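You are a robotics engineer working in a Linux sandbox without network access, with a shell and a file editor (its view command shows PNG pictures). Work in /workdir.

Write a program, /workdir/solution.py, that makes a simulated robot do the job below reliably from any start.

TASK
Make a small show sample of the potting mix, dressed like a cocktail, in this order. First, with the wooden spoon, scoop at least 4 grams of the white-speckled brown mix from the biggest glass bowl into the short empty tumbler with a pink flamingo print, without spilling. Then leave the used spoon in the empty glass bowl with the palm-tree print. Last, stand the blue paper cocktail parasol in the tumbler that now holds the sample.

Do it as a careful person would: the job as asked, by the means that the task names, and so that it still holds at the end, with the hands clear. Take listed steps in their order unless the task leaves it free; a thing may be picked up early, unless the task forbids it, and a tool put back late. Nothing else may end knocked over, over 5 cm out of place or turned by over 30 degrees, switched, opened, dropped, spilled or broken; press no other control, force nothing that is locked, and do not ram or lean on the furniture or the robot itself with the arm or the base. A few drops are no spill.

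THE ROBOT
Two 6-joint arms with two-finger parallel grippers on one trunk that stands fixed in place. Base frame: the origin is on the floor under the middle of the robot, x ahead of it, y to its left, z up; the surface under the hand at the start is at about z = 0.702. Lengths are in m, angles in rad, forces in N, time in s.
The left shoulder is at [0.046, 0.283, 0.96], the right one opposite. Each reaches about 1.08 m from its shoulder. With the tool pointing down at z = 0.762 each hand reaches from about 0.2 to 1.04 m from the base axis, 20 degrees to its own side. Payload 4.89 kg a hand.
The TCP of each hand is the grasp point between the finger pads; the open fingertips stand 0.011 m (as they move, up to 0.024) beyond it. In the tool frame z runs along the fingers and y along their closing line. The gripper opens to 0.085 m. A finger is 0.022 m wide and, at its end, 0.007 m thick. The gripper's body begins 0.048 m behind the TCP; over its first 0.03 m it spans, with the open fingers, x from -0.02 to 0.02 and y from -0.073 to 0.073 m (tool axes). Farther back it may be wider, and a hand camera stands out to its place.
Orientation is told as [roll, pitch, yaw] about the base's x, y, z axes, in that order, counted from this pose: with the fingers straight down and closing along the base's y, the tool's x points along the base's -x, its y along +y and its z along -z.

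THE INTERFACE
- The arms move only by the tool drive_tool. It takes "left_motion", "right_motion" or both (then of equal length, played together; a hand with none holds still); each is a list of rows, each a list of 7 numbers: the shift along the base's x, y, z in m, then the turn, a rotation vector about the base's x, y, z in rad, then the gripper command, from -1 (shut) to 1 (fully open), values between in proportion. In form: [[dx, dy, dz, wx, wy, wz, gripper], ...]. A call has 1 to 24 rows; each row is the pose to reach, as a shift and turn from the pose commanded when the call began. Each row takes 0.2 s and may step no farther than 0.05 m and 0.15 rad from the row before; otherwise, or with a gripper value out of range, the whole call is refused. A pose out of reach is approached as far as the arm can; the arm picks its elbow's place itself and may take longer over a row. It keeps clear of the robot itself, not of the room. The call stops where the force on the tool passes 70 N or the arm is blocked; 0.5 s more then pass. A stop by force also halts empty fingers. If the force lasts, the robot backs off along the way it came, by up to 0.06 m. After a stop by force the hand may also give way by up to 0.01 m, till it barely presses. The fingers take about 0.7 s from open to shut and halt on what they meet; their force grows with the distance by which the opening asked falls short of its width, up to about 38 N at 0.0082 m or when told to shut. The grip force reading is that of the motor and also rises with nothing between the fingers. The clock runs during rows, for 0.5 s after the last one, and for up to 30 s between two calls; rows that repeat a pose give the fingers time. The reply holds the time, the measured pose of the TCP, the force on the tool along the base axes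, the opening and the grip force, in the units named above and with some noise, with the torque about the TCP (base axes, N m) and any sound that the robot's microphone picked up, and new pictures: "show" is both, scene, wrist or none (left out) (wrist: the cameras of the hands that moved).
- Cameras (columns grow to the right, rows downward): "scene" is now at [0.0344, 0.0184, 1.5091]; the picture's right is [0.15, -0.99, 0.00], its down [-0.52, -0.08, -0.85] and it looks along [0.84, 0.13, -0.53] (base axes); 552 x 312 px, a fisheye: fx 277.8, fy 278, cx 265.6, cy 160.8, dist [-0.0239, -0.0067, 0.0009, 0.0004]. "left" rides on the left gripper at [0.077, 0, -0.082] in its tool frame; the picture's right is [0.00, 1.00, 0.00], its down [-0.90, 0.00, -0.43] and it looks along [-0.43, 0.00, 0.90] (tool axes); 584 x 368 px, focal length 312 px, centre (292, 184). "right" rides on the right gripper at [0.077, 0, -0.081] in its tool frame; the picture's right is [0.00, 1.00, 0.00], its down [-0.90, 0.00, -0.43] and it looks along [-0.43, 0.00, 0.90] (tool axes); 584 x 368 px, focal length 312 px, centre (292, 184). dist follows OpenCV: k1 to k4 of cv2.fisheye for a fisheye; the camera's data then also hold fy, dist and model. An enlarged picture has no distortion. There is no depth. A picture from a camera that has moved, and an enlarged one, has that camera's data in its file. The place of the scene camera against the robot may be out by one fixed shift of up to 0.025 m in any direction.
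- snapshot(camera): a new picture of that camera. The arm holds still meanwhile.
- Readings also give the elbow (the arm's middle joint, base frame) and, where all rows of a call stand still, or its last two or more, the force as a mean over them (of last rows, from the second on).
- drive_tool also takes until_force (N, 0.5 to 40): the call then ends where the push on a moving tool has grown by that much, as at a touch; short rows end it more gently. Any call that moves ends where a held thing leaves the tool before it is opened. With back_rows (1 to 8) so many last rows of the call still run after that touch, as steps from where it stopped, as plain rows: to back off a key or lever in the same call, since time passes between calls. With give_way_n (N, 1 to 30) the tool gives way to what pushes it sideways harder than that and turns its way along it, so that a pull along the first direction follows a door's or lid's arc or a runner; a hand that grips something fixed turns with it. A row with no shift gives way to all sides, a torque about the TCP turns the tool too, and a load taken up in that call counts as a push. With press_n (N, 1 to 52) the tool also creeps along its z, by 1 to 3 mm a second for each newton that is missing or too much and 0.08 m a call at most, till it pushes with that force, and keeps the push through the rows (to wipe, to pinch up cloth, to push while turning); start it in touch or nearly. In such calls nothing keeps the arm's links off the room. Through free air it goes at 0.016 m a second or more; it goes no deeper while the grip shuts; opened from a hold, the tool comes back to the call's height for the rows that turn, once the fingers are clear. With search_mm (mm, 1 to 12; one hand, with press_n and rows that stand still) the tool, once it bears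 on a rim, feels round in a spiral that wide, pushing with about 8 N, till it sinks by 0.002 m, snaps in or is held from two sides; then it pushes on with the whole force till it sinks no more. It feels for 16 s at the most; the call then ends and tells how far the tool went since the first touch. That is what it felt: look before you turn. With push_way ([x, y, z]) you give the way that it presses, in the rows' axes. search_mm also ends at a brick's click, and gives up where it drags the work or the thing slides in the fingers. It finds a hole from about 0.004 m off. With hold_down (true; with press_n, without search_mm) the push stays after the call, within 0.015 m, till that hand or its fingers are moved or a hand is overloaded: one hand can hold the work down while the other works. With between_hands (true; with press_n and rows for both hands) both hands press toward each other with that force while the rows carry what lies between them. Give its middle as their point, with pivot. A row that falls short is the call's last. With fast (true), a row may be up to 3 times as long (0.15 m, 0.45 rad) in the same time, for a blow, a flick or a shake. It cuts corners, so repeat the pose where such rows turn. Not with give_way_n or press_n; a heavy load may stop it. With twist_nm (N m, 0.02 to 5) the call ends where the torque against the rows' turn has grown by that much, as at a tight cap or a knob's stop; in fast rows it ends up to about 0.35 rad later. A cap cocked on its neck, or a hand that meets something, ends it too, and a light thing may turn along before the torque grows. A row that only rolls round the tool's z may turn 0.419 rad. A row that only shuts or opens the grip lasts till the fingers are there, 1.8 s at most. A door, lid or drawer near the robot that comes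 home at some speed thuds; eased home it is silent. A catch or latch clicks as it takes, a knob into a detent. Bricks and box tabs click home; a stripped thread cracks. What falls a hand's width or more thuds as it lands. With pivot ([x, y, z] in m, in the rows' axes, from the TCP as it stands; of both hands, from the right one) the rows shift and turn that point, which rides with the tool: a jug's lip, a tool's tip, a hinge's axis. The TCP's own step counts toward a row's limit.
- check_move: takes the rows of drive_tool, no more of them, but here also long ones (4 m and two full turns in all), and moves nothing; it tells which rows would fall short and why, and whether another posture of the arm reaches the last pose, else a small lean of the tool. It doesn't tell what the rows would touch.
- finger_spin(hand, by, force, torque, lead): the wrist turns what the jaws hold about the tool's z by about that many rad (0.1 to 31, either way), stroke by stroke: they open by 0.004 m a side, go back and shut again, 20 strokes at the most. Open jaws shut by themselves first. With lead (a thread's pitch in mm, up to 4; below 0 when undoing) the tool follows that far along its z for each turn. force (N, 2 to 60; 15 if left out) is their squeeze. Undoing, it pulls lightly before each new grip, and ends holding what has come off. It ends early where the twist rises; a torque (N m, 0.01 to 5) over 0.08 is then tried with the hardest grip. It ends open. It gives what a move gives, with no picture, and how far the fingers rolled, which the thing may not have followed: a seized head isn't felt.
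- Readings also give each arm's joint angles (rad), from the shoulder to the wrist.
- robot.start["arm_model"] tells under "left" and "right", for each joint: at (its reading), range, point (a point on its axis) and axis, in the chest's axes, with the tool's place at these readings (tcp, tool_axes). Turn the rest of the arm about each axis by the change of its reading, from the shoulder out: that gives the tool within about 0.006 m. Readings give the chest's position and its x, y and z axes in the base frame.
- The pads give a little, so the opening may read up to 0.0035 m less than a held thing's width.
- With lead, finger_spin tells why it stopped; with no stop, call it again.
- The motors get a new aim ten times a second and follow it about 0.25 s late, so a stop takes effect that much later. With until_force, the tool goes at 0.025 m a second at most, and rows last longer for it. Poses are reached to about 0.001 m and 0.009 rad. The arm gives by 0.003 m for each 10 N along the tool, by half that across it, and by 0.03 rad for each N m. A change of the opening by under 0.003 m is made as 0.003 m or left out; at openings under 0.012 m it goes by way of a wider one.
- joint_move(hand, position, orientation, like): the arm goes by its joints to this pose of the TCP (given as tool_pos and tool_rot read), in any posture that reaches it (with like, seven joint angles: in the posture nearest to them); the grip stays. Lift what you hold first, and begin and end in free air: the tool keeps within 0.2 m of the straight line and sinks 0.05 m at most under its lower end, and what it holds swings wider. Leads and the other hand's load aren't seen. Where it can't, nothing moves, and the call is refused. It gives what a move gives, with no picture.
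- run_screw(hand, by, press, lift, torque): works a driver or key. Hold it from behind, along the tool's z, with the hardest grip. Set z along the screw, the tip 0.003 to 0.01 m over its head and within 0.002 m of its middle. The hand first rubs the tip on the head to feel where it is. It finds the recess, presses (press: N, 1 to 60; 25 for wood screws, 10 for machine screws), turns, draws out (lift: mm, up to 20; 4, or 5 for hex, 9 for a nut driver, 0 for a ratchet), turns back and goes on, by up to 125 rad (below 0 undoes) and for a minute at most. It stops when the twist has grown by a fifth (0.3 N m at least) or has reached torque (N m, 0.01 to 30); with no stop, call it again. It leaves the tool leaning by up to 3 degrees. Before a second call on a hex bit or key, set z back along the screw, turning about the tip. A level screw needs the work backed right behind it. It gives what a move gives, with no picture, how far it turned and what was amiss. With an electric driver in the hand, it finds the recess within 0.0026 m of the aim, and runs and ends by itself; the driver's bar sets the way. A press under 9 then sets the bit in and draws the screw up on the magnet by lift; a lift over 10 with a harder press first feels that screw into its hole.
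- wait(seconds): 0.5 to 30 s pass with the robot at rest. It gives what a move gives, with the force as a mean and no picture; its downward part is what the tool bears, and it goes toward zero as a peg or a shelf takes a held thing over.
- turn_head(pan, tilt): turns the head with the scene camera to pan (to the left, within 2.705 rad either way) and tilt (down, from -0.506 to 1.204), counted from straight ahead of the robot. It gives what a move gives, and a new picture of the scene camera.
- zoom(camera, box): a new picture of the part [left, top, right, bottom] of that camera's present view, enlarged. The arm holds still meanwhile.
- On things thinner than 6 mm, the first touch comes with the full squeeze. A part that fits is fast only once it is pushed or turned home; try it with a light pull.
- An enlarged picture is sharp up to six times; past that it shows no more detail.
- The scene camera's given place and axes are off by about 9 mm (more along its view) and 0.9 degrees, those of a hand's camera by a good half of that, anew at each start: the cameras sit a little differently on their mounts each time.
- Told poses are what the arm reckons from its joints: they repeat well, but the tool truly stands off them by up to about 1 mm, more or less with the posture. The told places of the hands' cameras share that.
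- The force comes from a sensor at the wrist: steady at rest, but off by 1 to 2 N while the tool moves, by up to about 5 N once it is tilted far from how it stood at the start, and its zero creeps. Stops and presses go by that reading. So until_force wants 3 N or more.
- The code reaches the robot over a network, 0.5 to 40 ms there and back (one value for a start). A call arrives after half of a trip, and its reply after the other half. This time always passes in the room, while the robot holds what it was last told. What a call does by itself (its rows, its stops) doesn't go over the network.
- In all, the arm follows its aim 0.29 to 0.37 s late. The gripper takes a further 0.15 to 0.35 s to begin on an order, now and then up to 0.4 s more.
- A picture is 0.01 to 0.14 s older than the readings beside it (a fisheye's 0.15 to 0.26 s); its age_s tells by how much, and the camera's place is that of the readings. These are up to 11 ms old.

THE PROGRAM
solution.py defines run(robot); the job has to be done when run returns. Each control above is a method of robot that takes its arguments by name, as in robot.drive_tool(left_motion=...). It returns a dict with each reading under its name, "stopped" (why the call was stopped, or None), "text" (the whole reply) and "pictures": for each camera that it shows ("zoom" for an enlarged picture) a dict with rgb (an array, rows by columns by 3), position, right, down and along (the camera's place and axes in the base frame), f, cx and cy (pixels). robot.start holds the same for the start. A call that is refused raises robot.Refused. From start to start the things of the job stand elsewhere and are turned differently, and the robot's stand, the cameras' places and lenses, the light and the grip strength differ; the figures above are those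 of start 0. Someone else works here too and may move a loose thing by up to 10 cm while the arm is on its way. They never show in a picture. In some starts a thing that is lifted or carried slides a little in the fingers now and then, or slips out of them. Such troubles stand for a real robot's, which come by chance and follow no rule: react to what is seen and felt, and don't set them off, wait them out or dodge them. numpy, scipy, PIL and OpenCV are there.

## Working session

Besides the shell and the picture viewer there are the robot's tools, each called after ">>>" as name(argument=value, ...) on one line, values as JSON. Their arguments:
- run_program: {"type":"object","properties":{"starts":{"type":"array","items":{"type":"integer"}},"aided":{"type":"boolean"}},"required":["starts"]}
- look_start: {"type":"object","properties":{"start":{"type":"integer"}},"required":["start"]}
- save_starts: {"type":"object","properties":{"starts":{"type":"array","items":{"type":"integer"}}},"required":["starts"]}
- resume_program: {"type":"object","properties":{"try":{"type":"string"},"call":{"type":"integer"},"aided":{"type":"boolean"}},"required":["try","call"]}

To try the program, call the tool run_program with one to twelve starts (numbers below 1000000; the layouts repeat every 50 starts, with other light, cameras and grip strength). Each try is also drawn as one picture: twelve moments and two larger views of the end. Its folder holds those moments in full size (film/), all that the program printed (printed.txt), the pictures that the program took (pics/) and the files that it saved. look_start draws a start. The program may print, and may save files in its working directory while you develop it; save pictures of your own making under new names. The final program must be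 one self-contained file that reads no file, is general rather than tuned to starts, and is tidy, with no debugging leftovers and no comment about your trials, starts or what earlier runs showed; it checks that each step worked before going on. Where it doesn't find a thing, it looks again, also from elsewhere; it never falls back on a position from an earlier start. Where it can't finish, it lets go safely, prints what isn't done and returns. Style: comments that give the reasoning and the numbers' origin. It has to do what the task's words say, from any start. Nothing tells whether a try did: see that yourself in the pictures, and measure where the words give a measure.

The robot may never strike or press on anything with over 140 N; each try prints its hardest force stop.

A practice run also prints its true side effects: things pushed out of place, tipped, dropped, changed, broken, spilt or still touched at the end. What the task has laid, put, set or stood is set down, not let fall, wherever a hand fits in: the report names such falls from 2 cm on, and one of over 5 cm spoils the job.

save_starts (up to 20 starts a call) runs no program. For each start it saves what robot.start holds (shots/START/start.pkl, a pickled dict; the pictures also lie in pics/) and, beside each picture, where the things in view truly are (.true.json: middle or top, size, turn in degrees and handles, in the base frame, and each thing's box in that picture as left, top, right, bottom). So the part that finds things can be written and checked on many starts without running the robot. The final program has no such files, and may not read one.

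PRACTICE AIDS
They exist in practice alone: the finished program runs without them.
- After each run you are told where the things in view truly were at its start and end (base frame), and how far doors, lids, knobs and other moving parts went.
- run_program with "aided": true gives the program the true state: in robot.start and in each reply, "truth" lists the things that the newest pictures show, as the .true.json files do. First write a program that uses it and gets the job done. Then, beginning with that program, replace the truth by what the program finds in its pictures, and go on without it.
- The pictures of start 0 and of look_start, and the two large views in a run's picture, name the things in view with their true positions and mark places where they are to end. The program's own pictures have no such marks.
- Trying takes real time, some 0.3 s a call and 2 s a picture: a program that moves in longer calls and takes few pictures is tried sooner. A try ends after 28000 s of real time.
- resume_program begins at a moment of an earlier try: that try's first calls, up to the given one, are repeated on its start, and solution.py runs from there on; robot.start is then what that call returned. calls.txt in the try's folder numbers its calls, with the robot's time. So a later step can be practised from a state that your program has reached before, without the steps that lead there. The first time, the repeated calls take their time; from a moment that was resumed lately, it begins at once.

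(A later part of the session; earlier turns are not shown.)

```bash
cd /workdir; cat src/b_view.py src/c_things.py
```

```text
# ---------------------------------------------------------------- pictures

def blur(image, sigma):
    return cv2.GaussianBlur(image, (0, 0), sigma)


def lookup(image, pixels, outside=0.0):
    """Image values at pixel places; pixel centres lie at half numbers."""
    flat = np.float32(pixels).reshape(-1, 2) - 0.5
    padded = np.pad(flat, ((0, -len(flat) % 1024), (0, 0))).reshape(-1, 1024, 2)
    values = cv2.remap(image, padded, None, cv2.INTER_LINEAR,
                       borderMode=cv2.BORDER_CONSTANT, borderValue=(outside,) * 4)
    values = values.reshape((-1,) + image.shape[2:])[:len(flat)]
    return values.reshape(pixels.shape[:-1] + image.shape[2:])


def edge_field(rgb, scale):
    """Direction of the edges at a scale in pixels, as cos and sin of twice the
    gradient's angle. Glass shows dark or bright with the light, so polarity is
    dropped; steps under about 15 % (wood grain, noise) count for little."""
    sigma = max(0.7, 0.3 * scale)
    smooth = blur(np.log(rgb + 12.0), sigma)
    gy, gx = np.gradient(smooth * sigma, axis=(0, 1))
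    xx, yy, xy = (gx * gx).mean(2), (gy * gy).mean(2), (gx * gy).mean(2)
    field = np.dstack([xx - yy, 2 * xy]) / (xx + yy + 0.045 ** 2)[..., None]
    return blur(np.float32(field), max(0.6, 0.6 * scale))


class View:
    """A picture without distortion, with its camera's corrected place."""

    def __init__(self, picture, turn=np.eye(3), shift=0.0):
        self.rgb = np.float32(picture["rgb"])
        self.axes = turn @ np.array([picture[k] for k in ("right", "down", "along")]).T
        self.eye = np.array(picture["position"]) + shift
        self.focal = picture["f"]
        self.centre = np.array([picture["cx"], picture["cy"]])
        self.fields = {}

    def project(self, points):
        local = (points - self.eye) @ self.axes
        return self.centre + self.focal * local[..., :2] / np.maximum(local[..., 2:], 1e-3)

    def rays(self, pixels):
        flat = (np.asarray(pixels, float) - self.centre) / self.focal
        return unit(np.concatenate([flat, np.ones_like(flat[..., :1])], -1) @ self.axes.T)

    def on_plane(self, pixels, height):
        rays = self.rays(pixels)
        return self.eye + rays * (height - self.eye[2]) / np.minimum(rays[..., 2:], -1e-3)

    def pixels_per_m(self, point):
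        return self.focal / max((point - self.eye) @ self.axes[:, 2], 0.02)

    def shows(self, points):
        pixels = self.project(points)
        return np.all((pixels > 1) & (pixels < np.array(self.rgb.shape[1::-1]) - 1), -1)

    @cached_property
    def masks(self):
        """Pixels by colour, from log ratios that shadows don't change. Wood,
        glare and all, has red/green at 0.7 of green/blue; what its pixels show
        beyond that is the camera's colour cast, and is taken off."""
        r, g, b = np.moveaxis(np.log(blur(self.rgb, 0.7) + 8.0), -1, 0)
        rg, gb = r - g, g - b
        red = rg - 0.7 * gb
        red -= np.median(np.append(red[(abs(gb - 0.45) < 0.15) & (abs(red) < 0.15)], 0))
        masks = dict(wood=(abs(red) < 0.1) & (gb > 0.1),
                     brown=(red > 0.1) & (gb > 0.03),
                     pink=(red > 0.2) & (gb < 0.03),
                     green=(red < -0.25) & (gb > 0.15),
                     # The arms' caps reach -0.37. In bright light, blue is cut off at 255.
                     blue=(rg < -0.42) & ((gb < -0.22) | (b > np.log(230))),
                     bluish=r - b < -0.5,
                     white=(abs(rg) < 0.15) & (abs(gb) < 0.15) & (g > np.median(g) + 0.2),
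                     plain=abs(g - blur(g, 2.5)) < 0.04)
        return {name: np.float32(mask) for name, mask in masks.items()}

    def has(self, colour, points):
        """For each point, whether the picture shows this colour at its place."""
        return lookup(self.masks[colour], self.project(points))

    def edges(self, points, tangents, scale):
        """How well an edge runs along each tangent at each point, up to 1."""
        size = scale * self.pixels_per_m(points.reshape(-1, 3).mean(0))
        octave = round(2 * np.log2(max(size, 1.0))) / 2
        if octave not in self.fields:
            self.fields[octave] = edge_field(self.rgb, 2 ** octave)
        pixels = self.project(points)
        u, v = np.moveaxis(self.project(points + 1e-3 * tangents) - pixels, -1, 0)
        field = lookup(self.fields[octave], pixels)
        return (field[..., 0] * (v * v - u * u) - field[..., 1] * 2 * u * v) / (u * u + v * v + 1e-9)


def scan(view, middle, half, shapes, count):
    """Slide flat outlines (points, tangents) over a level plane. Gives the best
    separate matches as (place, index of the outline)."""
    cell = 0.002
    reach = int(max(np.abs(points[:, :2]).max() for points, _ in shapes) / cell) + 2
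    grid = middle + square(half + reach * cell, cell)
    sigma = max(0.3, 0.4 * cell * view.pixels_per_m(middle))
    rgb = lookup(blur(view.rgb, sigma), view.project(grid))
    seen = cv2.erode(np.uint8(view.shows(grid)), np.ones((5, 5)))
    field = edge_field(rgb, 2.0) * seen[..., None]
    maps = []
    for points, tangents in shapes:
        cols, rows = np.rint(points[:, :2] / cell).astype(int).T + reach
        u, v = tangents[:, 0], tangents[:, 1]
        total = 0.0
        for k, weight in enumerate((v * v - u * u, -2 * u * v)):
            kernel = np.zeros((2 * reach + 1,) * 2, np.float32)
            np.add.at(kernel, (rows, cols), weight / len(points))
            total = total + cv2.filter2D(field[..., k], -1, kernel)
        maps.append(total[reach:-reach, reach:-reach])
    best, which = np.max(maps, 0), np.argmax(maps, 0)
    rows, cols = np.nonzero(best == cv2.dilate(best, np.ones((13, 13))))
    order = np.argsort(-best[rows, cols])[:count]
    return [(grid[r + reach, c + reach], which[r, c]) for r, c in zip(rows[order], cols[order])]


def mount_error(pictures, told):
    """How a camera sits off its told place on the hand, as a pose in its own axes.
    The open fingers are the one thing in view whose place is known exactly.
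    They are grey and the table is orange, so the most orange value of each
    pixel over several pictures leaves their silhouette."""
    rgb = np.float32([p["rgb"] for p in pictures])
    warm = ((rgb[..., 0] - rgb[..., 2]) / (rgb[..., 0] + rgb[..., 2] + 60)).max(0)
    warm = np.minimum(warm, np.median(warm))
    # Three edges of each pad (0.022 wide, 0.007 thick, ending 0.011 beyond the
    # TCP, its corners rounded off by 0.001), each with its outward direction.
    edges = [((-0.010, 0.0440, -0.0098), (-0.010, 0.0490, -0.0098), (0, 0, -1)),
             ((-0.007, 0.0425, -0.011), (0.007, 0.0425, -0.011), (0, -1, 0)),
             ((0.011, 0.0425, -0.005), (0.011, 0.0425, 0.015), (0, -1, 0))]
    sides = [(1, 1, 1), (1, -1, 1)]
    points = np.vstack([np.linspace(a, b, 8) * s for a, b, _ in edges for s in sides])
    outward = np.vstack([np.tile(n, (8, 1)) * s for _, _, n in edges for s in sides])
    focal, centre = pictures[0]["f"], np.array([pictures[0]["cx"], pictures[0]["cy"]])

    def contrast(guesses, image, gap):
        def shade(hand_points):
            local = ((hand_points - CAMERA_AT) @ CAMERA_AXES - guesses[:, None, :3]) @ axes_of(guesses)
            return lookup(image, centre + focal * local[..., :2] / local[..., 2:]).mean(1)
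        return shade(points + gap * outward) - shade(points - gap * outward)

    error = pose_of()
    for sigma, gap, roll in ((8, 0.003, 0), (3, 0.001, 0), (1.2, 0.0004, 0.004)):
        image = blur(warm, sigma)
        error, _ = climb(lambda g: contrast(g, image, gap), error, [gap, gap, gap, roll, 0, 0])
    return error + pose_of((CAMERA_AT - told) @ CAMERA_AXES)


def head_error(eye, seen, measured):
    """The (turn, shift) of the head camera that puts the seen points' rays
    through the measured points, and whether that explains them all."""
    def misfit(x):
        offsets = measured - eye - x[3:]
        rays = Rotation.from_rotvec(x[:3]).apply(unit(seen - eye))
        misses = offsets - rays * np.linalg.norm(offsets, axis=1, keepdims=True)
        # Each term in units of its usual size: 1 mm for a measurement, and the
        # robot's stated errors for the camera's axes and place.
        return np.r_[misses.ravel() / 0.001, x[:3] / deg(0.9), x[3:] / 0.017]

    fit = least_squares(misfit, np.zeros(6))
    return (Rotation.from_rotvec(fit.x[:3]).as_matrix(), fit.x[3:]), np.abs(fit.fun).max() < 3.5


# ---------------------------------------------------------------- glassware

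def fit_rim(view, glass, place):
    """Refine the middle of a rim. Gives it, and how much of the rim shows."""
    points, tangents = circle(glass.radius)
    best = at(place, glass.rim)
    for scale in (0.005, 0.0025):
        best, quality = climb(lambda g: view.edges(g[:, None] + points, tangents, scale).mean(1),
                              best, [scale / 2, scale / 2, 0])
    return best, quality


def find_rims(view, glass, place, half, count=4):
    """Rims of this size near a place, as (middle, quality), the best first."""
    peaks = scan(view, at(place, glass.rim), half, [circle(glass.radius, 120)], count)
    return sorted((fit_rim(view, glass, p) for p, _ in peaks), key=lambda fit: -fit[1])


def print_share(view, glass, middle, colour):
    """The share of the glass's wall that shows this colour."""
    wall = [at(middle, FLOOR + k * (glass.rim - FLOOR))
            + circle(glass.floor + np.sqrt(k) * (glass.radius - glass.floor), 120)[0]
            for k in np.linspace(0.2, 0.9, 20)]
    return view.has(colour, np.array(wall)).mean()


def is_described(view, glass, middle):
    """Whether the glass at this place is the one that the task describes."""
    if glass is BIG:
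        mix = at(middle, MIX) + disc(0.07)
        return view.has("brown", mix).mean() > 0.25 and view.has("white", mix).mean() > 0.03
    # The table shows through an empty one, half way up even if its floor glares.
    # Over 0.4 of that looks plain, against about 0.15 in one full of grains.
    inside = at(middle, FLOOR + 0.04) + disc(glass.floor)
    empty = view.has("wood", inside).mean() > 0.25 and view.has("plain", inside).mean() > 0.3
    # A print takes up 0.04 of the wall or more, and a third of that where glare pales it.
    return empty and print_share(view, glass, middle, "green" if glass is EMPTY else "pink") > 0.005


def count_grains(view, middle):
    """A count of the grains in the tumbler, seen from above, that errs low:
    hidden grains are missed, and white ones, which look like glints, left out."""
    share = view.has("brown", at(middle, FLOOR + GRAIN) + disc(TUMBLER.floor)).mean()
    return share * (2 * TUMBLER.floor / GRAIN) ** 2


# ---------------------------------------------------------------- spoon

# The spoon's pose is that of its tip, on the handle's middle line. Its x axis
# points out of the tip, and the head's hollow faces along its z axis.

# Its postures at rest, as the height of the head's middle and the pitch. At a bowl
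# it leans in with its handle on the rim, or is propped up with its neck on the rim.
FLAT = (TABLE + HANDLE, 0.0)
POSTURES = {BIG: [(MIX + 0.008, deg(22)), (BIG.rim + 0.025, deg(-30))],
            EMPTY: [(FLOOR + 0.022, deg(29)), (EMPTY.rim + 0.022, deg(-22))]}


def spoon_point(pose, back=SPOON_LENGTH / 2):
    """The point of the handle's middle line this far behind the tip."""
    return pose[:3] - back * axes_of(pose)[:, 0]


def spoon_gap(points, pose):
    """The least distance of the points from the spoon's middle line."""
    backs = np.clip((pose[:3] - points) @ axes_of(pose)[:, 0], 0, SPOON_LENGTH)
    return np.linalg.norm(points - spoon_point(pose, backs[:, None]), axis=1).min()


def spoon_outline(poses, eye, length=SPOON_LENGTH):
    """Silhouette points and tangents for many poses, seen from eye."""
    axes = axes_of(poses).transpose(0, 2, 1)
    tip, along = poses[:, None, :3], axes[:, :1]
    a, b = SPOON_HEAD
    angles = np.linspace(-2.8, 2.8, 40)  # the neck takes the rest of the oval
    c, s = np.cos(angles), np.sin(angles)
    points = [tip + np.stack([a * (c - 1), b * s, 0 * c + 0.005], -1) @ axes]
    tangents = [unit(np.stack([-a * s, b * c, 0 * c], -1)) @ axes]
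    back = np.arange(0.09, length - 0.008, 0.01)[:, None]
    middle = tip - back * along
    # The handle widens from 0.011 at the neck to 0.013 at its end.
    side = unit(np.cross(along, middle - eye)) * (0.0049 + 0.0054 * back)
    for sign in (1, -1):
        points.append(middle + sign * side)
        tangents.append(np.broadcast_to(along, middle.shape))
    return np.concatenate(points, 1), np.concatenate(tangents, 1)


def spoon_rim(pose):
    """Points round the spoon as seen from above."""
    return spoon_outline(pose[None], pose[:3] + UP)[0][0]


def spoon_match(views, poses, scale):
    return np.mean([v.edges(*spoon_outline(poses, v.eye), scale).mean(1) for v in views], 0)


def fit_spoon(views, pose):
    """Refine the pose of a resting spoon; gives it and the fit's quality. Its
    height and pitch stay as they are unless there are two views to tell them."""
    to_tip = pose_of((SPOON_LENGTH / 2, 0, 0))
    best = compose(pose, -to_tip)
    free = len(views) > 1

    def score(middles, scale):
        sunk = TABLE - middles[:, 2] + SPOON_LENGTH / 2 * abs(np.sin(middles[:, 4]))
        return spoon_match(views, compose(middles, to_tip), scale) - 20 * np.maximum(sunk, 0)

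    for scale in (0.005, 0.002):
        steps = scale * np.array([0.5, 0.5, 0.5 * free, 4, 4 * free, 0])
        best, quality = climb(lambda g: score(g, scale), best, steps)
    pose = compose(best, to_tip)
    # Other things can have such an outline, but not its colour as well.
    line = spoon_point(pose, np.linspace(0.01, SPOON_LENGTH)[:, None])
    return pose, quality * min(1, min(view.has("wood", line).mean() for view in views) / 0.6)


def measure_spoon(views, pose):
    """As fit_spoon, from a view from above and another. Seen aslant on the table,
    its shadow can pass for it, so if it may be lying flat the first view decides."""
    pose, quality = fit_spoon(views, pose)
    tip, end = (views[0].on_plane(views[0].project(spoon_point(pose, back)), TABLE + HANDLE)
                for back in (0, SPOON_LENGTH))
    flat, _ = fit_spoon(views[:1], pose_of(tip, np.arctan2(tip[1] - end[1], tip[0] - end[0])))
    return flat if spoon_match(views, flat[None], 0.002)[0] > 0.7 * quality else pose, quality


def posture_of(pose):
    return spoon_point(pose, SPOON_HEAD[0])[2], pose[4]


def find_spoons(view, place, half, posture):
    """Spoons in this posture near a place, as (pose, quality), the best first.
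    The head and neck are looked for first."""
    height, pitch = posture
    to_tip = pose_of((SPOON_HEAD[0], 0, 0))
    poses = compose(np.array([pose_of(heading=h, pitch=pitch) for h in deg(np.arange(0, 360, 7.5))]), to_tip)
    middle = at(place, height)
    shapes = []
    for points, tangents in zip(*spoon_outline(poses, view.eye - middle, NECK)):
        flat, ahead = (view.on_plane(view.project(middle + p), height) - middle
                       for p in (points, points + 1e-3 * tangents))
        shapes.append((flat, unit(ahead - flat)))
    fits = [fit_spoon([view], poses[k] + pose_of(spot)) for spot, k in scan(view, middle, half, shapes, 5)]
    return sorted(fits, key=lambda fit: -fit[1])


def spoon_hold(back, lean, depth):
    """The hand's pose in the spoon's axes: it grips this far behind the tip,
    leans toward the handle's end, and has the handle depth beyond its TCP."""
    back, lean, depth = np.broadcast_arrays(back, lean, depth)
    return np.stack([-back - depth * np.sin(lean), 0 * back, depth * np.cos(lean),
                     0 * back, -lean, 0 * back], -1)


def fit_hold(view, hand, hold):
    """Refine the hand's hold on the spoon; gives it and the fit's quality. The
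    spoon may have slid or pivoted between the pads. Its depth can't be told
    from the camera's own error, so a shift across it is let be."""
    lean = -hold[4]
    back, depth = -hold[0] - hold[2] * np.tan(lean), hold[2] / np.cos(lean)
    across = pose_of(unit(np.cross(axes_of(compose(hand, inverse(hold)))[:, 0], hand[:3] - view.eye)))

    def score(g, scale):
        poses = compose(hand, inverse(spoon_hold(g[:, 0], g[:, 1], depth)))
        # Seen from behind, a slide looks much like a pivot, so a change has to earn
        # its keep: least for a slide backward, which is the way that the mix pushes.
        slide, pivot = g[:, 0] - back, abs(g[:, 1] - lean)
        doubt = np.maximum(9 * slide, -3 * slide) + 0.3 * np.minimum(pivot, 0.15)
        doubt += 0.02 * (g[:, 2] / 0.004) ** 2
        return spoon_match([view], poses + g[:, 2:] * across, scale) - doubt

    guesses = np.array(list(itertools.product(back + np.arange(-0.024, 0.013, 0.003),
                                              lean + deg(np.arange(-9, 48, 1.5)),
                                              np.arange(-0.004, 0.005, 0.002))))
    best = guesses[np.argmax(score(guesses, 0.003))]
    best, quality = climb(lambda g: score(g, 0.002), best, [0.001, 0.01, 0.001])
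    return spoon_hold(best[0], best[1], depth), quality


# ---------------------------------------------------------------- parasol

# The parasol's pose is that of the middle of its paper's edge; its z axis runs
# up the stick.

COMPASS = circle(1, 48)[0][:, :2]
PAPER = np.vstack([circle(CANOPY)[0], APEX * UP])
# With its middle at this height it just clears the bowls, and doesn't fall far if it slips.
CARRY = BIG.rim + 0.06


def canopy_reach(view):
    """How far the largest blue patch reaches, in pixels, in each direction of the
    compass; or None. A patch that runs out of the picture doesn't count, since
    its size is unknown."""
    blue = np.uint8(view.masks["blue"])
    # From below, the ribs cut the paper into sectors, which are joined again.
    joint = np.ones((max(5, int(np.sqrt(blue.sum()) / 7)) | 1,) * 2)
    patches, _ = cv2.findContours(cv2.morphologyEx(blue, cv2.MORPH_CLOSE, joint),
                                  cv2.RETR_EXTERNAL, cv2.CHAIN_APPROX_SIMPLE)
    corner = np.array(blue.shape[::-1]) - 1
    edge = max((p for p in patches if np.all((p > 0) & (p < corner))), key=cv2.contourArea, default=None)
    if edge is None or cv2.contourArea(edge) < 40:
        return None
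    # However blurred, the true edge lies half way between the tones on its two sides.
    patch = cv2.fillConvexPoly(0 * blue, cv2.convexHull(edge), 1)
    near, around = (cv2.dilate(patch, np.ones((size, size))) > 0 for size in (5, 13))
    tone = blur(view.rgb[..., 2] - view.rgb[..., 0], 0.7)
    half = (np.median(tone[patch * blue > 0]) + np.median(tone[around & ~near])) / 2
    pixels = np.argwhere(near & (tone > max(half, 5)))[:, ::-1] + 0.5
    return (pixels @ COMPASS.T).max(0) if len(pixels) else None


def guess_canopy(view):
    """A rough place from one view, or None. The paper's width tells its distance."""
    reach = canopy_reach(view)
    if reach is None:
        return None
    pixel, width = 2 * reach @ COMPASS / len(COMPASS), (reach + np.roll(reach, len(COMPASS) // 2)).max()
    place = view.eye + view.rays(pixel) * 2 * CANOPY * view.focal / width
    return place if place[2] > TABLE + 0.02 else view.on_plane(pixel, TABLE + 0.02)


def likeness(views, pose):
    """What speaks for this pose of the parasol, apart from the paper's outline, which is much
    the same either way up. From the side the stick shows; the top is all paper, while the
    ribs leave 0.7 of the underside; and one end of it rests on the table, or not far above."""
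    middle, axes = pose[:3], axes_of(pose)
    stick = middle - np.linspace(0.03, 0.075, 20)[:, None] * axes[:, 2]
    paper = middle + disc(0.8 * CANOPY) @ axes.T
    low_end = middle[2] + min(APEX * axes[2, 2], -STICK_TIP * axes[2, 2])
    return sum(view.edges(stick, axes[:, 2], 0.004).mean()
               + 2 * unit(view.eye - middle) @ axes[:, 2] * (view.has("bluish", paper).mean() - 0.84)
               for view in views) - 10 * abs(low_end - TABLE)


def fit_canopy(views, poses):
    """Refine guesses of the parasol's pose. Gives the likeliest, and the usual miss of
    the paper's outline, which is endless where too little paper shows. One view
    can't tell which way it leans, so that is only fitted to two or more."""
    reaches = [canopy_reach(view) for view in views]
    if any(reach is None for reach in reaches):
        return poses[0], np.inf
    free = np.eye(6)[[0, 1, 2, 4, 5] if len(views) > 1 else [0, 1, 2]]

    def refine(pose):
        def misfit(x):
            guess = compose(pose, x @ free)
            paper = guess[:3] + turn_of(guess).apply(PAPER)
            return np.concatenate([
                ((view.project(paper) @ COMPASS.T).max(0) - reach) / view.pixels_per_m(pose[:3])
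                for view, reach in zip(views, reaches)])

        rough = least_squares(misfit, np.zeros(len(free)))
        # Where fingers hide the paper's edge, the outline's miss counts for little.
        fit = least_squares(misfit, rough.x, loss="cauchy", f_scale=0.0003)
        pose, misses = compose(pose, fit.x @ free), np.abs(fit.fun)
        # A mean miss of 0.0005 weighs as much as a stick in plain view.
        return likeness(views, pose) - np.minimum(misses, 0.002).mean() / 0.0005, pose, np.median(misses)

    _, pose, miss = max(map(refine, poses), key=lambda fit: fit[0])
    # Edge-on, the paper's thin ends don't show, and it seems farther off than it is.
    facing = max(abs(unit(view.eye - pose[:3]) @ axes_of(pose)[:, 2]) for view in views)
    return pose, miss if facing > 0.2 else np.inf


def measure_canopy(views, place):
    """As fit_canopy, for a parasol that may stand, lie or be upside down."""
    leans = itertools.product(range(0, 360, 90), (30, 70, 110, 150))
    return fit_canopy(views, [pose_of(place, *deg(lean)) for lean in leans])


def tilt_of(pose):
    return np.arccos(np.clip(axes_of(pose)[2, 2], -1, 1))


def carrying(hand, hold):
    """The hand's pose, moved up or down to carry the parasol in it."""
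    middle = compose(compose(hand, inverse(hold)), pose_of(-MIDDLE * UP))
    return raised(hand, CARRY - middle[2])


def parasol_hold(height, lean, depth=0.0, aside=0.0):
    """The hand's pose in the parasol's axes: its fingers lean this far from the stick,
    meet it at this height with their middle so far aside, and go depth beyond it."""
    return compose(pose_of(height * UP, pitch=lean), pose_of((aside, 0, FINGERTIP - depth)))


def on_knob(hold):
    """Whether the fingertips are at the paper's peak, rather than at its edge or on the stick."""
    return np.linalg.norm(compose(hold, pose_of(-FINGERTIP * UP))[:3] - APEX * UP) < 0.02


def paper_hold(lean, side, turn=0.0):
    """As parasol_hold, for a pinch on the faces of the paper, 0.008 in from its edge."""
    edge = pose_of(CANOPY * level(turn), turn, lean)
    return compose(edge, pose_of((FINGERTIP - 0.008) * UP, side * np.pi / 2))


def flattened(hold):
    """What becomes of a hold on the paper as the fingers shut, since the parasol
    turns till its paper lies flat between them. None for any other hold."""
    edge = compose(hold, pose_of((0.008 - FINGERTIP) * UP))
    if np.hypot(*edge[:2]) < CANOPY / 2:
        return None
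    return paper_hold(np.arctan2(CANOPY, -APEX), np.sign(axes_of(hold)[2, 1]), np.arctan2(edge[1], edge[0]))


def fit_knob_hold(view, hand, hold):
    """Refine a hold on the knob, about which the parasol may have swung between the pads.
    Gives it, and the share of the paper's edge that shows; the fingers hide the rest."""
    parasol = inverse(hold)
    knob = pose_of(compose(parasol, pose_of((APEX + KNOB / 2) * UP))[:3])

    def score(changes, gap):
        poses = compose(hand, compose(knob + changes, parasol - knob))
        axes = axes_of(poses).transpose(0, 2, 1)
        inside, outside = (view.has("bluish", poses[:, None, :3] + circle(radius)[0] @ axes).mean(1)
                           for radius in (CANOPY - gap, CANOPY + gap))
        # The knob can't have slid by more than a few mm and still be held.
        return inside - outside - np.sum((changes[:, :3] / 0.01) ** 2, 1)

    swings = np.array([pose_of(pitch=swing) for swing in np.linspace(-0.8, 0.8, 33)])
    best = swings[np.argmax(score(swings, 0.003))]
    for gap in (0.002, 0.0007):
        best, quality = climb(lambda g: score(g, gap), best, gap * np.array([0.5, 0.5, 0.5, 0, 20, 0]))
    return inverse(compose(knob + best, parasol - knob)), quality


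def drawing_out(pose):
    """The standing parasol's way out of its glass, whose rim is no higher than the
    paper's peak. From a low one it comes upright; from a tall one it leans over as
    it comes, so that it stays low."""
    x, y, _ = axes_of(pose)[:, 2]
    pivot = pose[:3] + 0.008 * UP
    more = min(deg(72), np.arccos(np.clip((CARRY - pivot[2]) / 0.065, 0, 1))) - tilt_of(pose)
    way = []
    for drawn, share in ((0.035, 0), (0.065, 0.5), (0.097, 1)):
        turn = Rotation.from_rotvec(share * more * unit([-y, x + 1e-9, 0])) * turn_of(pose)
        way.append(np.r_[pivot + turn.apply(drawn * UP), turn.as_euler("ZYX")])
    return way
```

>>> run_program(starts=[759225,232163,182381,631534,242838,696378,970524,384672,762670,47123,58319,403929], aided=false)

```text
start 759225: the program ran to its end; ended at 247 s after 315 calls; force stops 0; side effects: none; picture: runs/112_start759225/film.png
truly, at the start (base frame, m): wooden spoon middle [0.545, -0.115, 0.71], turned 88.0 degrees; big palm-print bowl middle [0.9, -0.056, 0.758], turned -90.0 degrees; flamingo tumbler middle [0.342, 0.027, 0.745], turned 54.0 degrees; medium palm-print bowl middle [0.675, -0.125, 0.742], turned -85.0 degrees; paper cocktail parasol middle [0.921, 0.169, 0.83], turned -85.0 degrees; potted climbing plant middle [0.79, -0.32, 0.815], turned -90.0 degrees; small nursery pot middle [0.595, -0.37, 0.744], turned -90.0 degrees; flour scoop middle [0.565, 0.18, 0.723], turned -86.0 degrees; small flamingo bowl middle [0.71, 0.245, 0.738], turned -35.0 degrees; plain glass tumbler middle [0.615, 0.375, 0.745], turned -20.0 degrees; kitchen scale middle [0.635, -0.575, 0.711], turned -90.0 degrees; small palm-print bowl middle [0.725, 0.075, 0.738], turned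 -70.0 degrees
truly, at the end (base frame, m): wooden spoon middle [0.601, -0.151, 0.789], turned 19.0 degrees; big palm-print bowl middle [0.9, -0.056, 0.758], turned -90.0 degrees; flamingo tumbler middle [0.342, 0.027, 0.745], turned 54.0 degrees; medium palm-print bowl middle [0.675, -0.125, 0.742], turned -85.0 degrees; paper cocktail parasol middle [0.319, 0.012, 0.76], turned -85.0 degrees; small nursery pot middle [0.595, -0.37, 0.744], turned -90.0 degrees; plain glass tumbler middle [0.615, 0.375, 0.745], turned -20.0 degrees
truly, parts that move: kitchen scale tare button slides from 0 (shut) to 2 (open) mm: -0 at the start, -0 to -0 on the way, -0 at the end; left table drawer slides from 0 (shut) to 300 (open) mm: 0 at the start, 0 to 0 on the way, 0 at the end; pull-out reading board slides from 0 (shut) to 150 (open) mm: 150 at the start, 150 to 150 on the way, 150 at the end
Done.

start 232163: the program ran to its end; ended at 243 s after 315 calls; force stops 0; side effects: none; picture: runs/112_start232163/film.png
truly, at the start (base frame, m): wooden spoon middle [0.495, -0.165, 0.71], turned 88.0 degrees; big palm-print bowl middle [0.85, -0.105, 0.758], turned -90.0 degrees; flamingo tumbler middle [0.287, -0.025, 0.745], turned -120.0 degrees; medium palm-print bowl middle [0.625, -0.175, 0.742], turned -85.0 degrees; paper cocktail parasol middle [0.871, 0.12, 0.83], turned -85.0 degrees; palm-print tumbler middle [0.69, 0.335, 0.745], turned 0.0 degrees; small flamingo bowl middle [0.66, 0.195, 0.738], turned -35.0 degrees; plain glass tumbler middle [0.565, 0.325, 0.745], turned -20.0 degrees; potted tradescantia middle [0.859, 0.259, 0.863], turned -90.0 degrees; flamingo stirrer middle [0.888, 0.129, 0.808], turned -89.0 degrees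; spotted paper straw middle [0.892, 0.115, 0.825], turned -88.0 degrees; tall flamingo glass middle [0.879, 0.121, 0.782], turned -90.0 degrees; flour scoop middle [0.515, 0.13, 0.723], turned -86.0 degrees; small nursery pot middle [0.545, -0.42, 0.744], turned -90.0 degrees; small palm-print bowl middle [0.675, 0.025, 0.738], turned -70.0 degrees; potted climbing plant middle [0.74, -0.37, 0.815], turned -90.0 degrees
truly, at the end (base frame, m): wooden spoon middle [0.55, -0.197, 0.789], turned 16.0 degrees; big palm-print bowl middle [0.85, -0.105, 0.758], turned -90.0 degrees; flamingo tumbler middle [0.287, -0.025, 0.745], turned -120.0 degrees; medium palm-print bowl middle [0.625, -0.175, 0.742], turned -85.0 degrees; paper cocktail parasol middle [0.265, -0.04, 0.76], turned -85.0 degrees; small nursery pot middle [0.545, -0.42, 0.744], turned -90.0 degrees; plain glass tumbler middle [0.565, 0.325, 0.745], turned -20.0 degrees
truly, parts that move: left table drawer slides from 0 (shut) to 300 (open) mm: 0 at the start, 0 to 0 on the way, 0 at the end; right table drawer slides from 0 (shut) to 300 (open) mm: 0 at the start, 0 to 0 on the way, 0 at the end; pull-out reading board slides from 0 (shut) to 150 (open) mm: 150 at the start, 150 to 150 on the way, 150 at the end
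Done.

start 182381: the program ran to its end; ended at 252 s after 320 calls; force stops 0; side effects: none; picture: runs/112_start182381/film.png
truly, at the start (base frame, m): wooden spoon middle [0.595, -0.165, 0.71], turned 88.0 degrees; big palm-print bowl middle [0.95, -0.106, 0.758], turned -90.0 degrees; flamingo tumbler middle [0.416, -0.025, 0.745], turned -162.0 degrees; medium palm-print bowl middle [0.725, -0.175, 0.742], turned -85.0 degrees; paper cocktail parasol middle [0.971, 0.119, 0.83], turned -85.0 degrees; small nursery pot middle [0.645, -0.42, 0.744], turned -90.0 degrees; potted climbing plant middle [0.84, -0.37, 0.815], turned -90.0 degrees; flour scoop middle [0.615, 0.13, 0.723], turned -86.0 degrees; plain glass tumbler middle [0.665, 0.325, 0.745], turned -20.0 degrees; kitchen scale middle [0.685, -0.625, 0.711], turned -90.0 degrees; small flamingo bowl middle [0.76, 0.195, 0.738], turned -35.0 degrees
truly, at the end (base frame, m): wooden spoon middle [0.649, -0.194, 0.789], turned 14.0 degrees; big palm-print bowl middle [0.95, -0.106, 0.758], turned -90.0 degrees; flamingo tumbler middle [0.416, -0.025, 0.745], turned -162.0 degrees; medium palm-print bowl middle [0.725, -0.175, 0.742], turned -85.0 degrees; paper cocktail parasol middle [0.394, -0.038, 0.76], turned -88.0 degrees
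truly, parts that move: left table drawer slides from 0 (shut) to 300 (open) mm: 0 at the start, 0 to 0 on the way, 0 at the end; right table drawer slides from 0 (shut) to 300 (open) mm: 0 at the start, 0 to 0 on the way, 0 at the end; pull-out reading board slides from 0 (shut) to 150 (open) mm: 150 at the start, 150 to 150 on the way, 150 at the end
Done.

start 631534: the program ran to its end; ended at 347 s after 398 calls; force stops 0; side effects: none; picture: runs/112_start631534/film.png
truly, at the start (base frame, m): wooden spoon middle [0.495, -0.065, 0.71], turned 88.0 degrees; big palm-print bowl middle [0.85, -0.006, 0.758], turned -90.0 degrees; flamingo tumbler middle [0.395, 0.098, 0.745], turned 100.0 degrees; medium palm-print bowl middle [0.625, -0.075, 0.742], turned -85.0 degrees; paper cocktail parasol middle [0.871, 0.219, 0.83], turned -85.0 degrees; potted climbing plant middle [0.74, -0.27, 0.815], turned -90.0 degrees; small nursery pot middle [0.545, -0.32, 0.744], turned -90.0 degrees; flamingo stirrer middle [0.888, 0.229, 0.808], turned -89.0 degrees; small flamingo bowl middle [0.66, 0.295, 0.738], turned -35.0 degrees; spotted paper straw middle [0.892, 0.215, 0.825], turned -88.0 degrees; flamingo tumbler middle [0.929, -0.16, 0.745], turned -90.0 degrees; palm-print tumbler middle [0.69, 0.435, 0.745], turned 0.0 degrees; potted tradescantia middle [0.859, 0.359, 0.863], turned -90.0 degrees; plain glass tumbler middle [0.565, 0.425, 0.745], turned -20.0 degrees; kitchen scale middle [0.585, -0.525, 0.711], turned -90.0 degrees; tall flamingo glass middle [0.879, 0.22, 0.782], turned -90.0 degrees
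truly, at the end (base frame, m): wooden spoon middle [0.554, -0.106, 0.789], turned 25.0 degrees; big palm-print bowl middle [0.85, -0.006, 0.758], turned -90.0 degrees; flamingo tumbler middle [0.395, 0.098, 0.745], turned 100.0 degrees; medium palm-print bowl middle [0.625, -0.075, 0.742], turned -85.0 degrees; paper cocktail parasol middle [0.374, 0.085, 0.759], turned -85.0 degrees; plain glass tumbler middle [0.565, 0.425, 0.745], turned -20.0 degrees; small nursery pot middle [0.545, -0.32, 0.744], turned -90.0 degrees; kitchen scale tare button middle [0.499, -0.58, 0.721], slid to -0.0 (shut 0.0, open 0.002)
truly, parts that move: kitchen scale tare button slides from 0 (shut) to 2 (open) mm: -0 at the start, -0 to -0 on the way, -0 at the end; left table drawer slides from 0 (shut) to 300 (open) mm: 0 at the start, 0 to 0 on the way, 0 at the end; right table drawer slides from 0 (shut) to 300 (open) mm: 0 at the start, 0 to 0 on the way, 0 at the end; pull-out reading board slides from 0 (shut) to 150 (open) mm: 150 at the start, 150 to 150 on the way, 150 at the end
Done.

start 242838: the program ran to its end; ended at 284 s after 347 calls; force stops 0; side effects: none; picture: runs/112_start242838/film.png
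truly, at the start (base frame, m): wooden spoon middle [0.436, -0.152, 0.71], turned -96.0 degrees; big palm-print bowl middle [0.85, -0.056, 0.758], turned -90.0 degrees; flamingo tumbler middle [0.314, -0.035, 0.745], turned -50.0 degrees; medium palm-print bowl middle [0.625, -0.125, 0.742], turned -85.0 degrees; paper cocktail parasol middle [0.871, 0.169, 0.83], turned -85.0 degrees; small flamingo bowl middle [0.66, 0.245, 0.738], turned -35.0 degrees; potted climbing plant middle [0.74, -0.32, 0.815], turned -90.0 degrees; palm-print tumbler middle [0.69, 0.385, 0.745], turned 0.0 degrees; plain glass tumbler middle [0.565, 0.375, 0.745], turned -20.0 degrees; flamingo stirrer middle [0.888, 0.179, 0.808], turned -89.0 degrees; potted tradescantia middle [0.859, 0.309, 0.863], turned -90.0 degrees; spotted paper straw middle [0.892, 0.165, 0.825], turned -88.0 degrees; flour scoop middle [0.515, 0.18, 0.723], turned -86.0 degrees; small palm-print bowl middle [0.675, 0.075, 0.738], turned -70.0 degrees; tall flamingo glass middle [0.879, 0.17, 0.782], turned -90.0 degrees; small nursery pot middle [0.545, -0.37, 0.744], turned -90.0 degrees
truly, at the end (base frame, m): wooden spoon middle [0.552, -0.153, 0.789], turned 20.0 degrees; big palm-print bowl middle [0.85, -0.056, 0.758], turned -90.0 degrees; flamingo tumbler middle [0.314, -0.035, 0.745], turned -50.0 degrees; medium palm-print bowl middle [0.625, -0.125, 0.742], turned -85.0 degrees; paper cocktail parasol middle [0.292, -0.047, 0.76], turned -83.0 degrees; small nursery pot middle [0.545, -0.37, 0.744], turned -90.0 degrees; plain glass tumbler middle [0.565, 0.375, 0.745], turned -20.0 degrees; kitchen scale tare button middle [0.499, -0.63, 0.721], slid to -0.0 (shut 0.0, open 0.002)
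truly, parts that move: kitchen scale tare button slides from 0 (shut) to 2 (open) mm: -0 at the start, -0 to -0 on the way, -0 at the end; left table drawer slides from 0 (shut) to 300 (open) mm: 0 at the start, 0 to 0 on the way, 0 at the end; right table drawer slides from 0 (shut) to 300 (open) mm: 0 at the start, 0 to 0 on the way, 0 at the end; pull-out reading board slides from 0 (shut) to 150 (open) mm: 150 at the start, 150 to 150 on the way, 150 at the end
Done.

start 696378: the program ran to its end; ended at 245 s after 316 calls; force stops 0; side effects: none; picture: runs/112_start696378/film.png
truly, at the start (base frame, m): wooden spoon middle [0.545, -0.115, 0.71], turned 88.0 degrees; big palm-print bowl middle [0.9, -0.056, 0.758], turned -90.0 degrees; flamingo tumbler middle [0.321, -0.037, 0.745], turned 145.0 degrees; medium palm-print bowl middle [0.675, -0.125, 0.742], turned -85.0 degrees; paper cocktail parasol middle [0.921, 0.169, 0.83], turned -85.0 degrees; potted climbing plant middle [0.79, -0.32, 0.815], turned -90.0 degrees; small nursery pot middle [0.595, -0.37, 0.744], turned -90.0 degrees; small flamingo bowl middle [0.71, 0.245, 0.738], turned -35.0 degrees; plain glass tumbler middle [0.615, 0.375, 0.745], turned -20.0 degrees; flour scoop middle [0.565, 0.18, 0.723], turned -86.0 degrees; palm-print tumbler middle [0.74, 0.385, 0.745], turned 0.0 degrees; small palm-print bowl middle [0.725, 0.075, 0.738], turned -70.0 degrees; flamingo stirrer middle [0.938, 0.179, 0.808], turned -89.0 degrees; kitchen scale middle [0.635, -0.575, 0.711], turned -90.0 degrees; spotted paper straw middle [0.942, 0.165, 0.825], turned -88.0 degrees; potted tradescantia middle [0.909, 0.308, 0.863], turned -90.0 degrees
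truly, at the end (base frame, m): wooden spoon middle [0.604, -0.153, 0.789], turned 18.0 degrees; big palm-print bowl middle [0.9, -0.056, 0.758], turned -90.0 degrees; flamingo tumbler middle [0.321, -0.037, 0.745], turned 145.0 degrees; medium palm-print bowl middle [0.676, -0.125, 0.742], turned -85.0 degrees; paper cocktail parasol middle [0.302, -0.049, 0.759], turned -84.0 degrees; small nursery pot middle [0.595, -0.37, 0.744], turned -90.0 degrees; plain glass tumbler middle [0.615, 0.375, 0.745], turned -20.0 degrees
truly, parts that move: kitchen scale tare button slides from 0 (shut) to 2 (open) mm: -0 at the start, -0 to -0 on the way, -0 at the end; left table drawer slides from 0 (shut) to 300 (open) mm: 0 at the start, 0 to 0 on the way, 0 at the end; pull-out reading board slides from 0 (shut) to 150 (open) mm: 150 at the start, 150 to 150 on the way, 150 at the end
Done.

start 970524: the program ran to its end; ended at 286 s after 373 calls; force stops 0; side effects: none; picture: runs/112_start970524/film.png
truly, at the start (base frame, m): wooden spoon middle [0.495, -0.165, 0.71], turned 88.0 degrees; big palm-print bowl middle [0.85, -0.106, 0.758], turned -90.0 degrees; flamingo tumbler middle [0.331, -0.001, 0.745], turned 174.0 degrees; medium palm-print bowl middle [0.625, -0.175, 0.742], turned -85.0 degrees; paper cocktail parasol middle [0.871, 0.119, 0.83], turned -85.0 degrees; potted climbing plant middle [0.74, -0.37, 0.815], turned -90.0 degrees; small flamingo bowl middle [0.66, 0.195, 0.738], turned -35.0 degrees; flamingo stirrer middle [0.888, 0.129, 0.808], turned -89.0 degrees; small nursery pot middle [0.545, -0.42, 0.744], turned -90.0 degrees; spotted paper straw middle [0.892, 0.115, 0.825], turned -88.0 degrees;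 palm-print tumbler middle [0.69, 0.335, 0.745], turned 0.0 degrees; potted tradescantia middle [0.859, 0.259, 0.863], turned -90.0 degrees; small palm-print bowl middle [0.675, 0.025, 0.738], turned -70.0 degrees; plain glass tumbler middle [0.565, 0.325, 0.745], turned -20.0 degrees; tall flamingo glass middle [0.879, 0.12, 0.782], turned -90.0 degrees; flour scoop middle [0.515, 0.13, 0.723], turned -86.0 degrees
truly, at the end (base frame, m): wooden spoon middle [0.597, -0.236, 0.789], turned 11.0 degrees; big palm-print bowl middle [0.85, -0.106, 0.758], turned -90.0 degrees; flamingo tumbler middle [0.331, -0.001, 0.745], turned 174.0 degrees; medium palm-print bowl middle [0.674, -0.221, 0.742], turned -84.0 degrees; paper cocktail parasol middle [0.311, -0.014, 0.76], turned -84.0 degrees; small nursery pot middle [0.545, -0.42, 0.744], turned -90.0 degrees; plain glass tumbler middle [0.565, 0.325, 0.745], turned -20.0 degrees
truly, parts that move: left table drawer slides from 0 (shut) to 300 (open) mm: 0 at the start, 0 to 0 on the way, 0 at the end; pull-out reading board slides from 0 (shut) to 150 (open) mm: 150 at the start, 150 to 150 on the way, 150 at the end
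Done.

start 384672: the program ran to its end; ended at 351 s after 404 calls; force stops 0; side effects: none; picture: runs/112_start384672/film.png
truly, at the start (base frame, m): wooden spoon middle [0.595, -0.115, 0.71], turned 88.0 degrees; big palm-print bowl middle [0.95, -0.056, 0.758], turned -90.0 degrees; flamingo tumbler middle [0.37, -0.001, 0.745], turned -80.0 degrees; medium palm-print bowl middle [0.725, -0.125, 0.742], turned -85.0 degrees; paper cocktail parasol middle [0.971, 0.169, 0.83], turned -85.0 degrees; small nursery pot middle [0.645, -0.37, 0.744], turned -90.0 degrees; potted climbing plant middle [0.84, -0.32, 0.815], turned -90.0 degrees; flour scoop middle [0.615, 0.18, 0.723], turned -86.0 degrees; plain glass tumbler middle [0.665, 0.375, 0.745], turned -20.0 degrees; small flamingo bowl middle [0.76, 0.245, 0.738], turned -35.0 degrees; kitchen scale middle [0.685, -0.575, 0.711], turned -90.0 degrees; small palm-print bowl middle [0.775, 0.075, 0.738], turned -70.0 degrees
truly, at the end (base frame, m): wooden spoon middle [0.652, -0.149, 0.788], turned 18.0 degrees; big palm-print bowl middle [0.95, -0.056, 0.758], turned -90.0 degrees; flamingo tumbler middle [0.37, -0.001, 0.745], turned -80.0 degrees; medium palm-print bowl middle [0.725, -0.125, 0.742], turned -85.0 degrees; paper cocktail parasol middle [0.349, -0.014, 0.76], turned -85.0 degrees
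truly, parts that move: left table drawer slides from 0 (shut) to 300 (open) mm: 0 at the start, 0 to 0 on the way, 0 at the end; right table drawer slides from 0 (shut) to 300 (open) mm: 0 at the start, 0 to 0 on the way, 0 at the end
Done.

start 762670: the program ran to its end; ended at 294 s after 409 calls; force stops 0; side effects: none; picture: runs/112_start762670/film.png
truly, at the start (base frame, m): wooden spoon middle [0.595, -0.165, 0.71], turned 88.0 degrees; big palm-print bowl middle [0.95, -0.106, 0.758], turned -90.0 degrees; flamingo tumbler middle [0.468, -0.083, 0.745], turned 29.0 degrees; medium palm-print bowl middle [0.725, -0.175, 0.742], turned -85.0 degrees; paper cocktail parasol middle [0.971, 0.119, 0.83], turned -85.0 degrees; flour scoop middle [0.615, 0.13, 0.723], turned -86.0 degrees; small flamingo bowl middle [0.76, 0.195, 0.738], turned -35.0 degrees; plain glass tumbler middle [0.665, 0.325, 0.745], turned -20.0 degrees; small palm-print bowl middle [0.775, 0.025, 0.738], turned -70.0 degrees; small nursery pot middle [0.645, -0.42, 0.744], turned -90.0 degrees
truly, at the end (base frame, m): wooden spoon middle [0.649, -0.193, 0.789], turned 14.0 degrees; big palm-print bowl middle [0.95, -0.106, 0.758], turned -90.0 degrees; flamingo tumbler middle [0.468, -0.083, 0.745], turned 29.0 degrees; medium palm-print bowl middle [0.725, -0.175, 0.742], turned -85.0 degrees; paper cocktail parasol middle [0.493, -0.07, 0.761], turned -85.0 degrees
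truly, parts that move: left table drawer slides from 0 (shut) to 300 (open) mm: 0 at the start, 0 to 0 on the way, 0 at the end; right table drawer slides from 0 (shut) to 300 (open) mm: 0 at the start, 0 to 0 on the way, 0 at the end; pull-out reading board slides from 0 (shut) to 150 (open) mm: 150 at the start, 150 to 150 on the way, 150 at the end
Done.

start 47123: the program ran to its end; ended at 349 s after 398 calls; force stops 0; side effects: none; picture: runs/112_start47123/film.png
truly, at the start (base frame, m): wooden spoon middle [0.545, -0.115, 0.71], turned 88.0 degrees; big palm-print bowl middle [0.9, -0.056, 0.758], turned -90.0 degrees; flamingo tumbler middle [0.417, 0.034, 0.745], turned -131.0 degrees; medium palm-print bowl middle [0.675, -0.125, 0.742], turned -85.0 degrees; paper cocktail parasol middle [0.921, 0.169, 0.83], turned -85.0 degrees; potted climbing plant middle [0.79, -0.32, 0.815], turned -90.0 degrees; small nursery pot middle [0.595, -0.37, 0.744], turned -90.0 degrees; flour scoop middle [0.565, 0.18, 0.723], turned -86.0 degrees; small flamingo bowl middle [0.71, 0.245, 0.738], turned -35.0 degrees; plain glass tumbler middle [0.615, 0.375, 0.745], turned -20.0 degrees; small palm-print bowl middle [0.725, 0.075, 0.738], turned -70.0 degrees; palm-print tumbler middle [0.74, 0.385, 0.745], turned 0.0 degrees; kitchen scale middle [0.635, -0.575, 0.711], turned -90.0 degrees; flamingo tumbler middle [0.979, -0.21, 0.745], turned -90.0 degrees; potted tradescantia middle [0.909, 0.308, 0.863], turned -90.0 degrees; tall flamingo glass middle [0.929, 0.17, 0.782], turned -90.0 degrees
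truly, at the end (base frame, m): wooden spoon middle [0.601, -0.15, 0.789], turned 19.0 degrees; big palm-print bowl middle [0.9, -0.056, 0.758], turned -90.0 degrees; flamingo tumbler middle [0.417, 0.034, 0.745], turned -131.0 degrees; medium palm-print bowl middle [0.675, -0.125, 0.742], turned -85.0 degrees; paper cocktail parasol middle [0.393, 0.02, 0.761], turned -86.0 degrees; small nursery pot middle [0.595, -0.37, 0.744], turned -90.0 degrees; plain glass tumbler middle [0.615, 0.375, 0.745], turned -20.0 degrees
truly, parts that move: kitchen scale tare button slides from 0 (shut) to 2 (open) mm: -0 at the start, -0 to -0 on the way, -0 at the end; left table drawer slides from 0 (shut) to 300 (open) mm: 0 at the start, 0 to 0 on the way, 0 at the end
Done.

start 58319: the program ran to its end; ended at 370 s after 468 calls; force stops 0; side effects: none; picture: runs/112_start58319/film.png
truly, at the start (base frame, m): wooden spoon middle [0.495, -0.165, 0.71], turned 88.0 degrees; big palm-print bowl middle [0.85, -0.106, 0.758], turned -90.0 degrees; flamingo tumbler middle [0.308, -0.058, 0.745], turned -37.0 degrees; medium palm-print bowl middle [0.625, -0.175, 0.742], turned -85.0 degrees; paper cocktail parasol middle [0.871, 0.119, 0.83], turned -85.0 degrees; small nursery pot middle [0.545, -0.42, 0.744], turned -90.0 degrees; flour scoop middle [0.515, 0.13, 0.723], turned -86.0 degrees; potted climbing plant middle [0.74, -0.37, 0.815], turned -90.0 degrees; small flamingo bowl middle [0.66, 0.195, 0.738], turned -35.0 degrees; small palm-print bowl middle [0.675, 0.025, 0.738], turned -70.0 degrees; plain glass tumbler middle [0.565, 0.325, 0.745], turned -20.0 degrees; palm-print tumbler middle [0.69, 0.335, 0.745], turned 0.0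 degrees; tall flamingo glass middle [0.879, 0.12, 0.782], turned -90.0 degrees
truly, at the end (base frame, m): wooden spoon middle [0.55, -0.197, 0.789], turned 15.0 degrees; big palm-print bowl middle [0.85, -0.106, 0.758], turned -90.0 degrees; flamingo tumbler middle [0.308, -0.058, 0.745], turned -37.0 degrees; medium palm-print bowl middle [0.625, -0.175, 0.742], turned -85.0 degrees; paper cocktail parasol middle [0.287, -0.074, 0.76], turned -87.0 degrees; small nursery pot middle [0.545, -0.42, 0.744], turned -90.0 degrees; plain glass tumbler middle [0.565, 0.325, 0.745], turned -20.0 degrees
truly, parts that move: left table drawer slides from 0 (shut) to 300 (open) mm: 0 at the start, 0 to 0 on the way, 0 at the end; right table drawer slides from 0 (shut) to 300 (open) mm: 0 at the start, 0 to 0 on the way, 0 at the end; pull-out reading board slides from 0 (shut) to 150 (open) mm: 150 at the start, 150 to 150 on the way, 150 at the end
Done.

start 403929: the program ran to its end; ended at 347 s after 400 calls; force stops 0; side effects: none; picture: runs/112_start403929/film.png
truly, at the start (base frame, m): wooden spoon middle [0.493, -0.104, 0.71], turned 110.0 degrees; big palm-print bowl middle [0.9, -0.006, 0.758], turned -90.0 degrees; flamingo tumbler middle [0.305, 0.066, 0.745], turned -140.0 degrees; medium palm-print bowl middle [0.675, -0.075, 0.742], turned -85.0 degrees; paper cocktail parasol middle [0.921, 0.219, 0.83], turned -85.0 degrees; small flamingo bowl middle [0.71, 0.295, 0.738], turned -35.0 degrees; plain glass tumbler middle [0.615, 0.425, 0.745], turned -20.0 degrees; flour scoop middle [0.565, 0.23, 0.723], turned -86.0 degrees; palm-print tumbler middle [0.74, 0.435, 0.745], turned 0.0 degrees; small nursery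 pot middle [0.595, -0.32, 0.744], turned -90.0 degrees; small palm-print bowl middle [0.725, 0.125, 0.738], turned -70.0 degrees; potted climbing plant middle [0.79, -0.27, 0.815], turned -90.0 degrees; flamingo stirrer middle [0.938, 0.229, 0.808], turned -89.0 degrees; potted tradescantia middle [0.909, 0.358, 0.863], turned -90.0 degrees
truly, at the end (base frame, m): wooden spoon middle [0.603, -0.106, 0.789], turned 23.0 degrees; big palm-print bowl middle [0.9, -0.006, 0.758], turned -90.0 degrees; flamingo tumbler middle [0.305, 0.066, 0.745], turned -140.0 degrees; medium palm-print bowl middle [0.675, -0.075, 0.742], turned -85.0 degrees; paper cocktail parasol middle [0.285, 0.053, 0.759], turned -86.0 degrees; plain glass tumbler middle [0.615, 0.425, 0.745], turned -20.0 degrees; small nursery pot middle [0.595, -0.32, 0.744], turned -90.0 degrees; kitchen scale tare button middle [0.549, -0.58, 0.721], slid to -0.0 (shut 0.0, open 0.002)
truly, parts that move: kitchen scale tare button slides from 0 (shut) to 2 (open) mm: -0 at the start, -0 to -0 on the way, -0 at the end; left table drawer slides from 0 (shut) to 300 (open) mm: 0 at the start, 0 to 0 on the way, 0 at the end; right table drawer slides from 0 (shut) to 300 (open) mm: 0 at the start, 0 to 0 on the way, 0 at the end; pull-out reading board slides from 0 (shut) to 150 (open) mm: 150 at the start, 150 to 150 on the way, 150 at the end
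Done.
```

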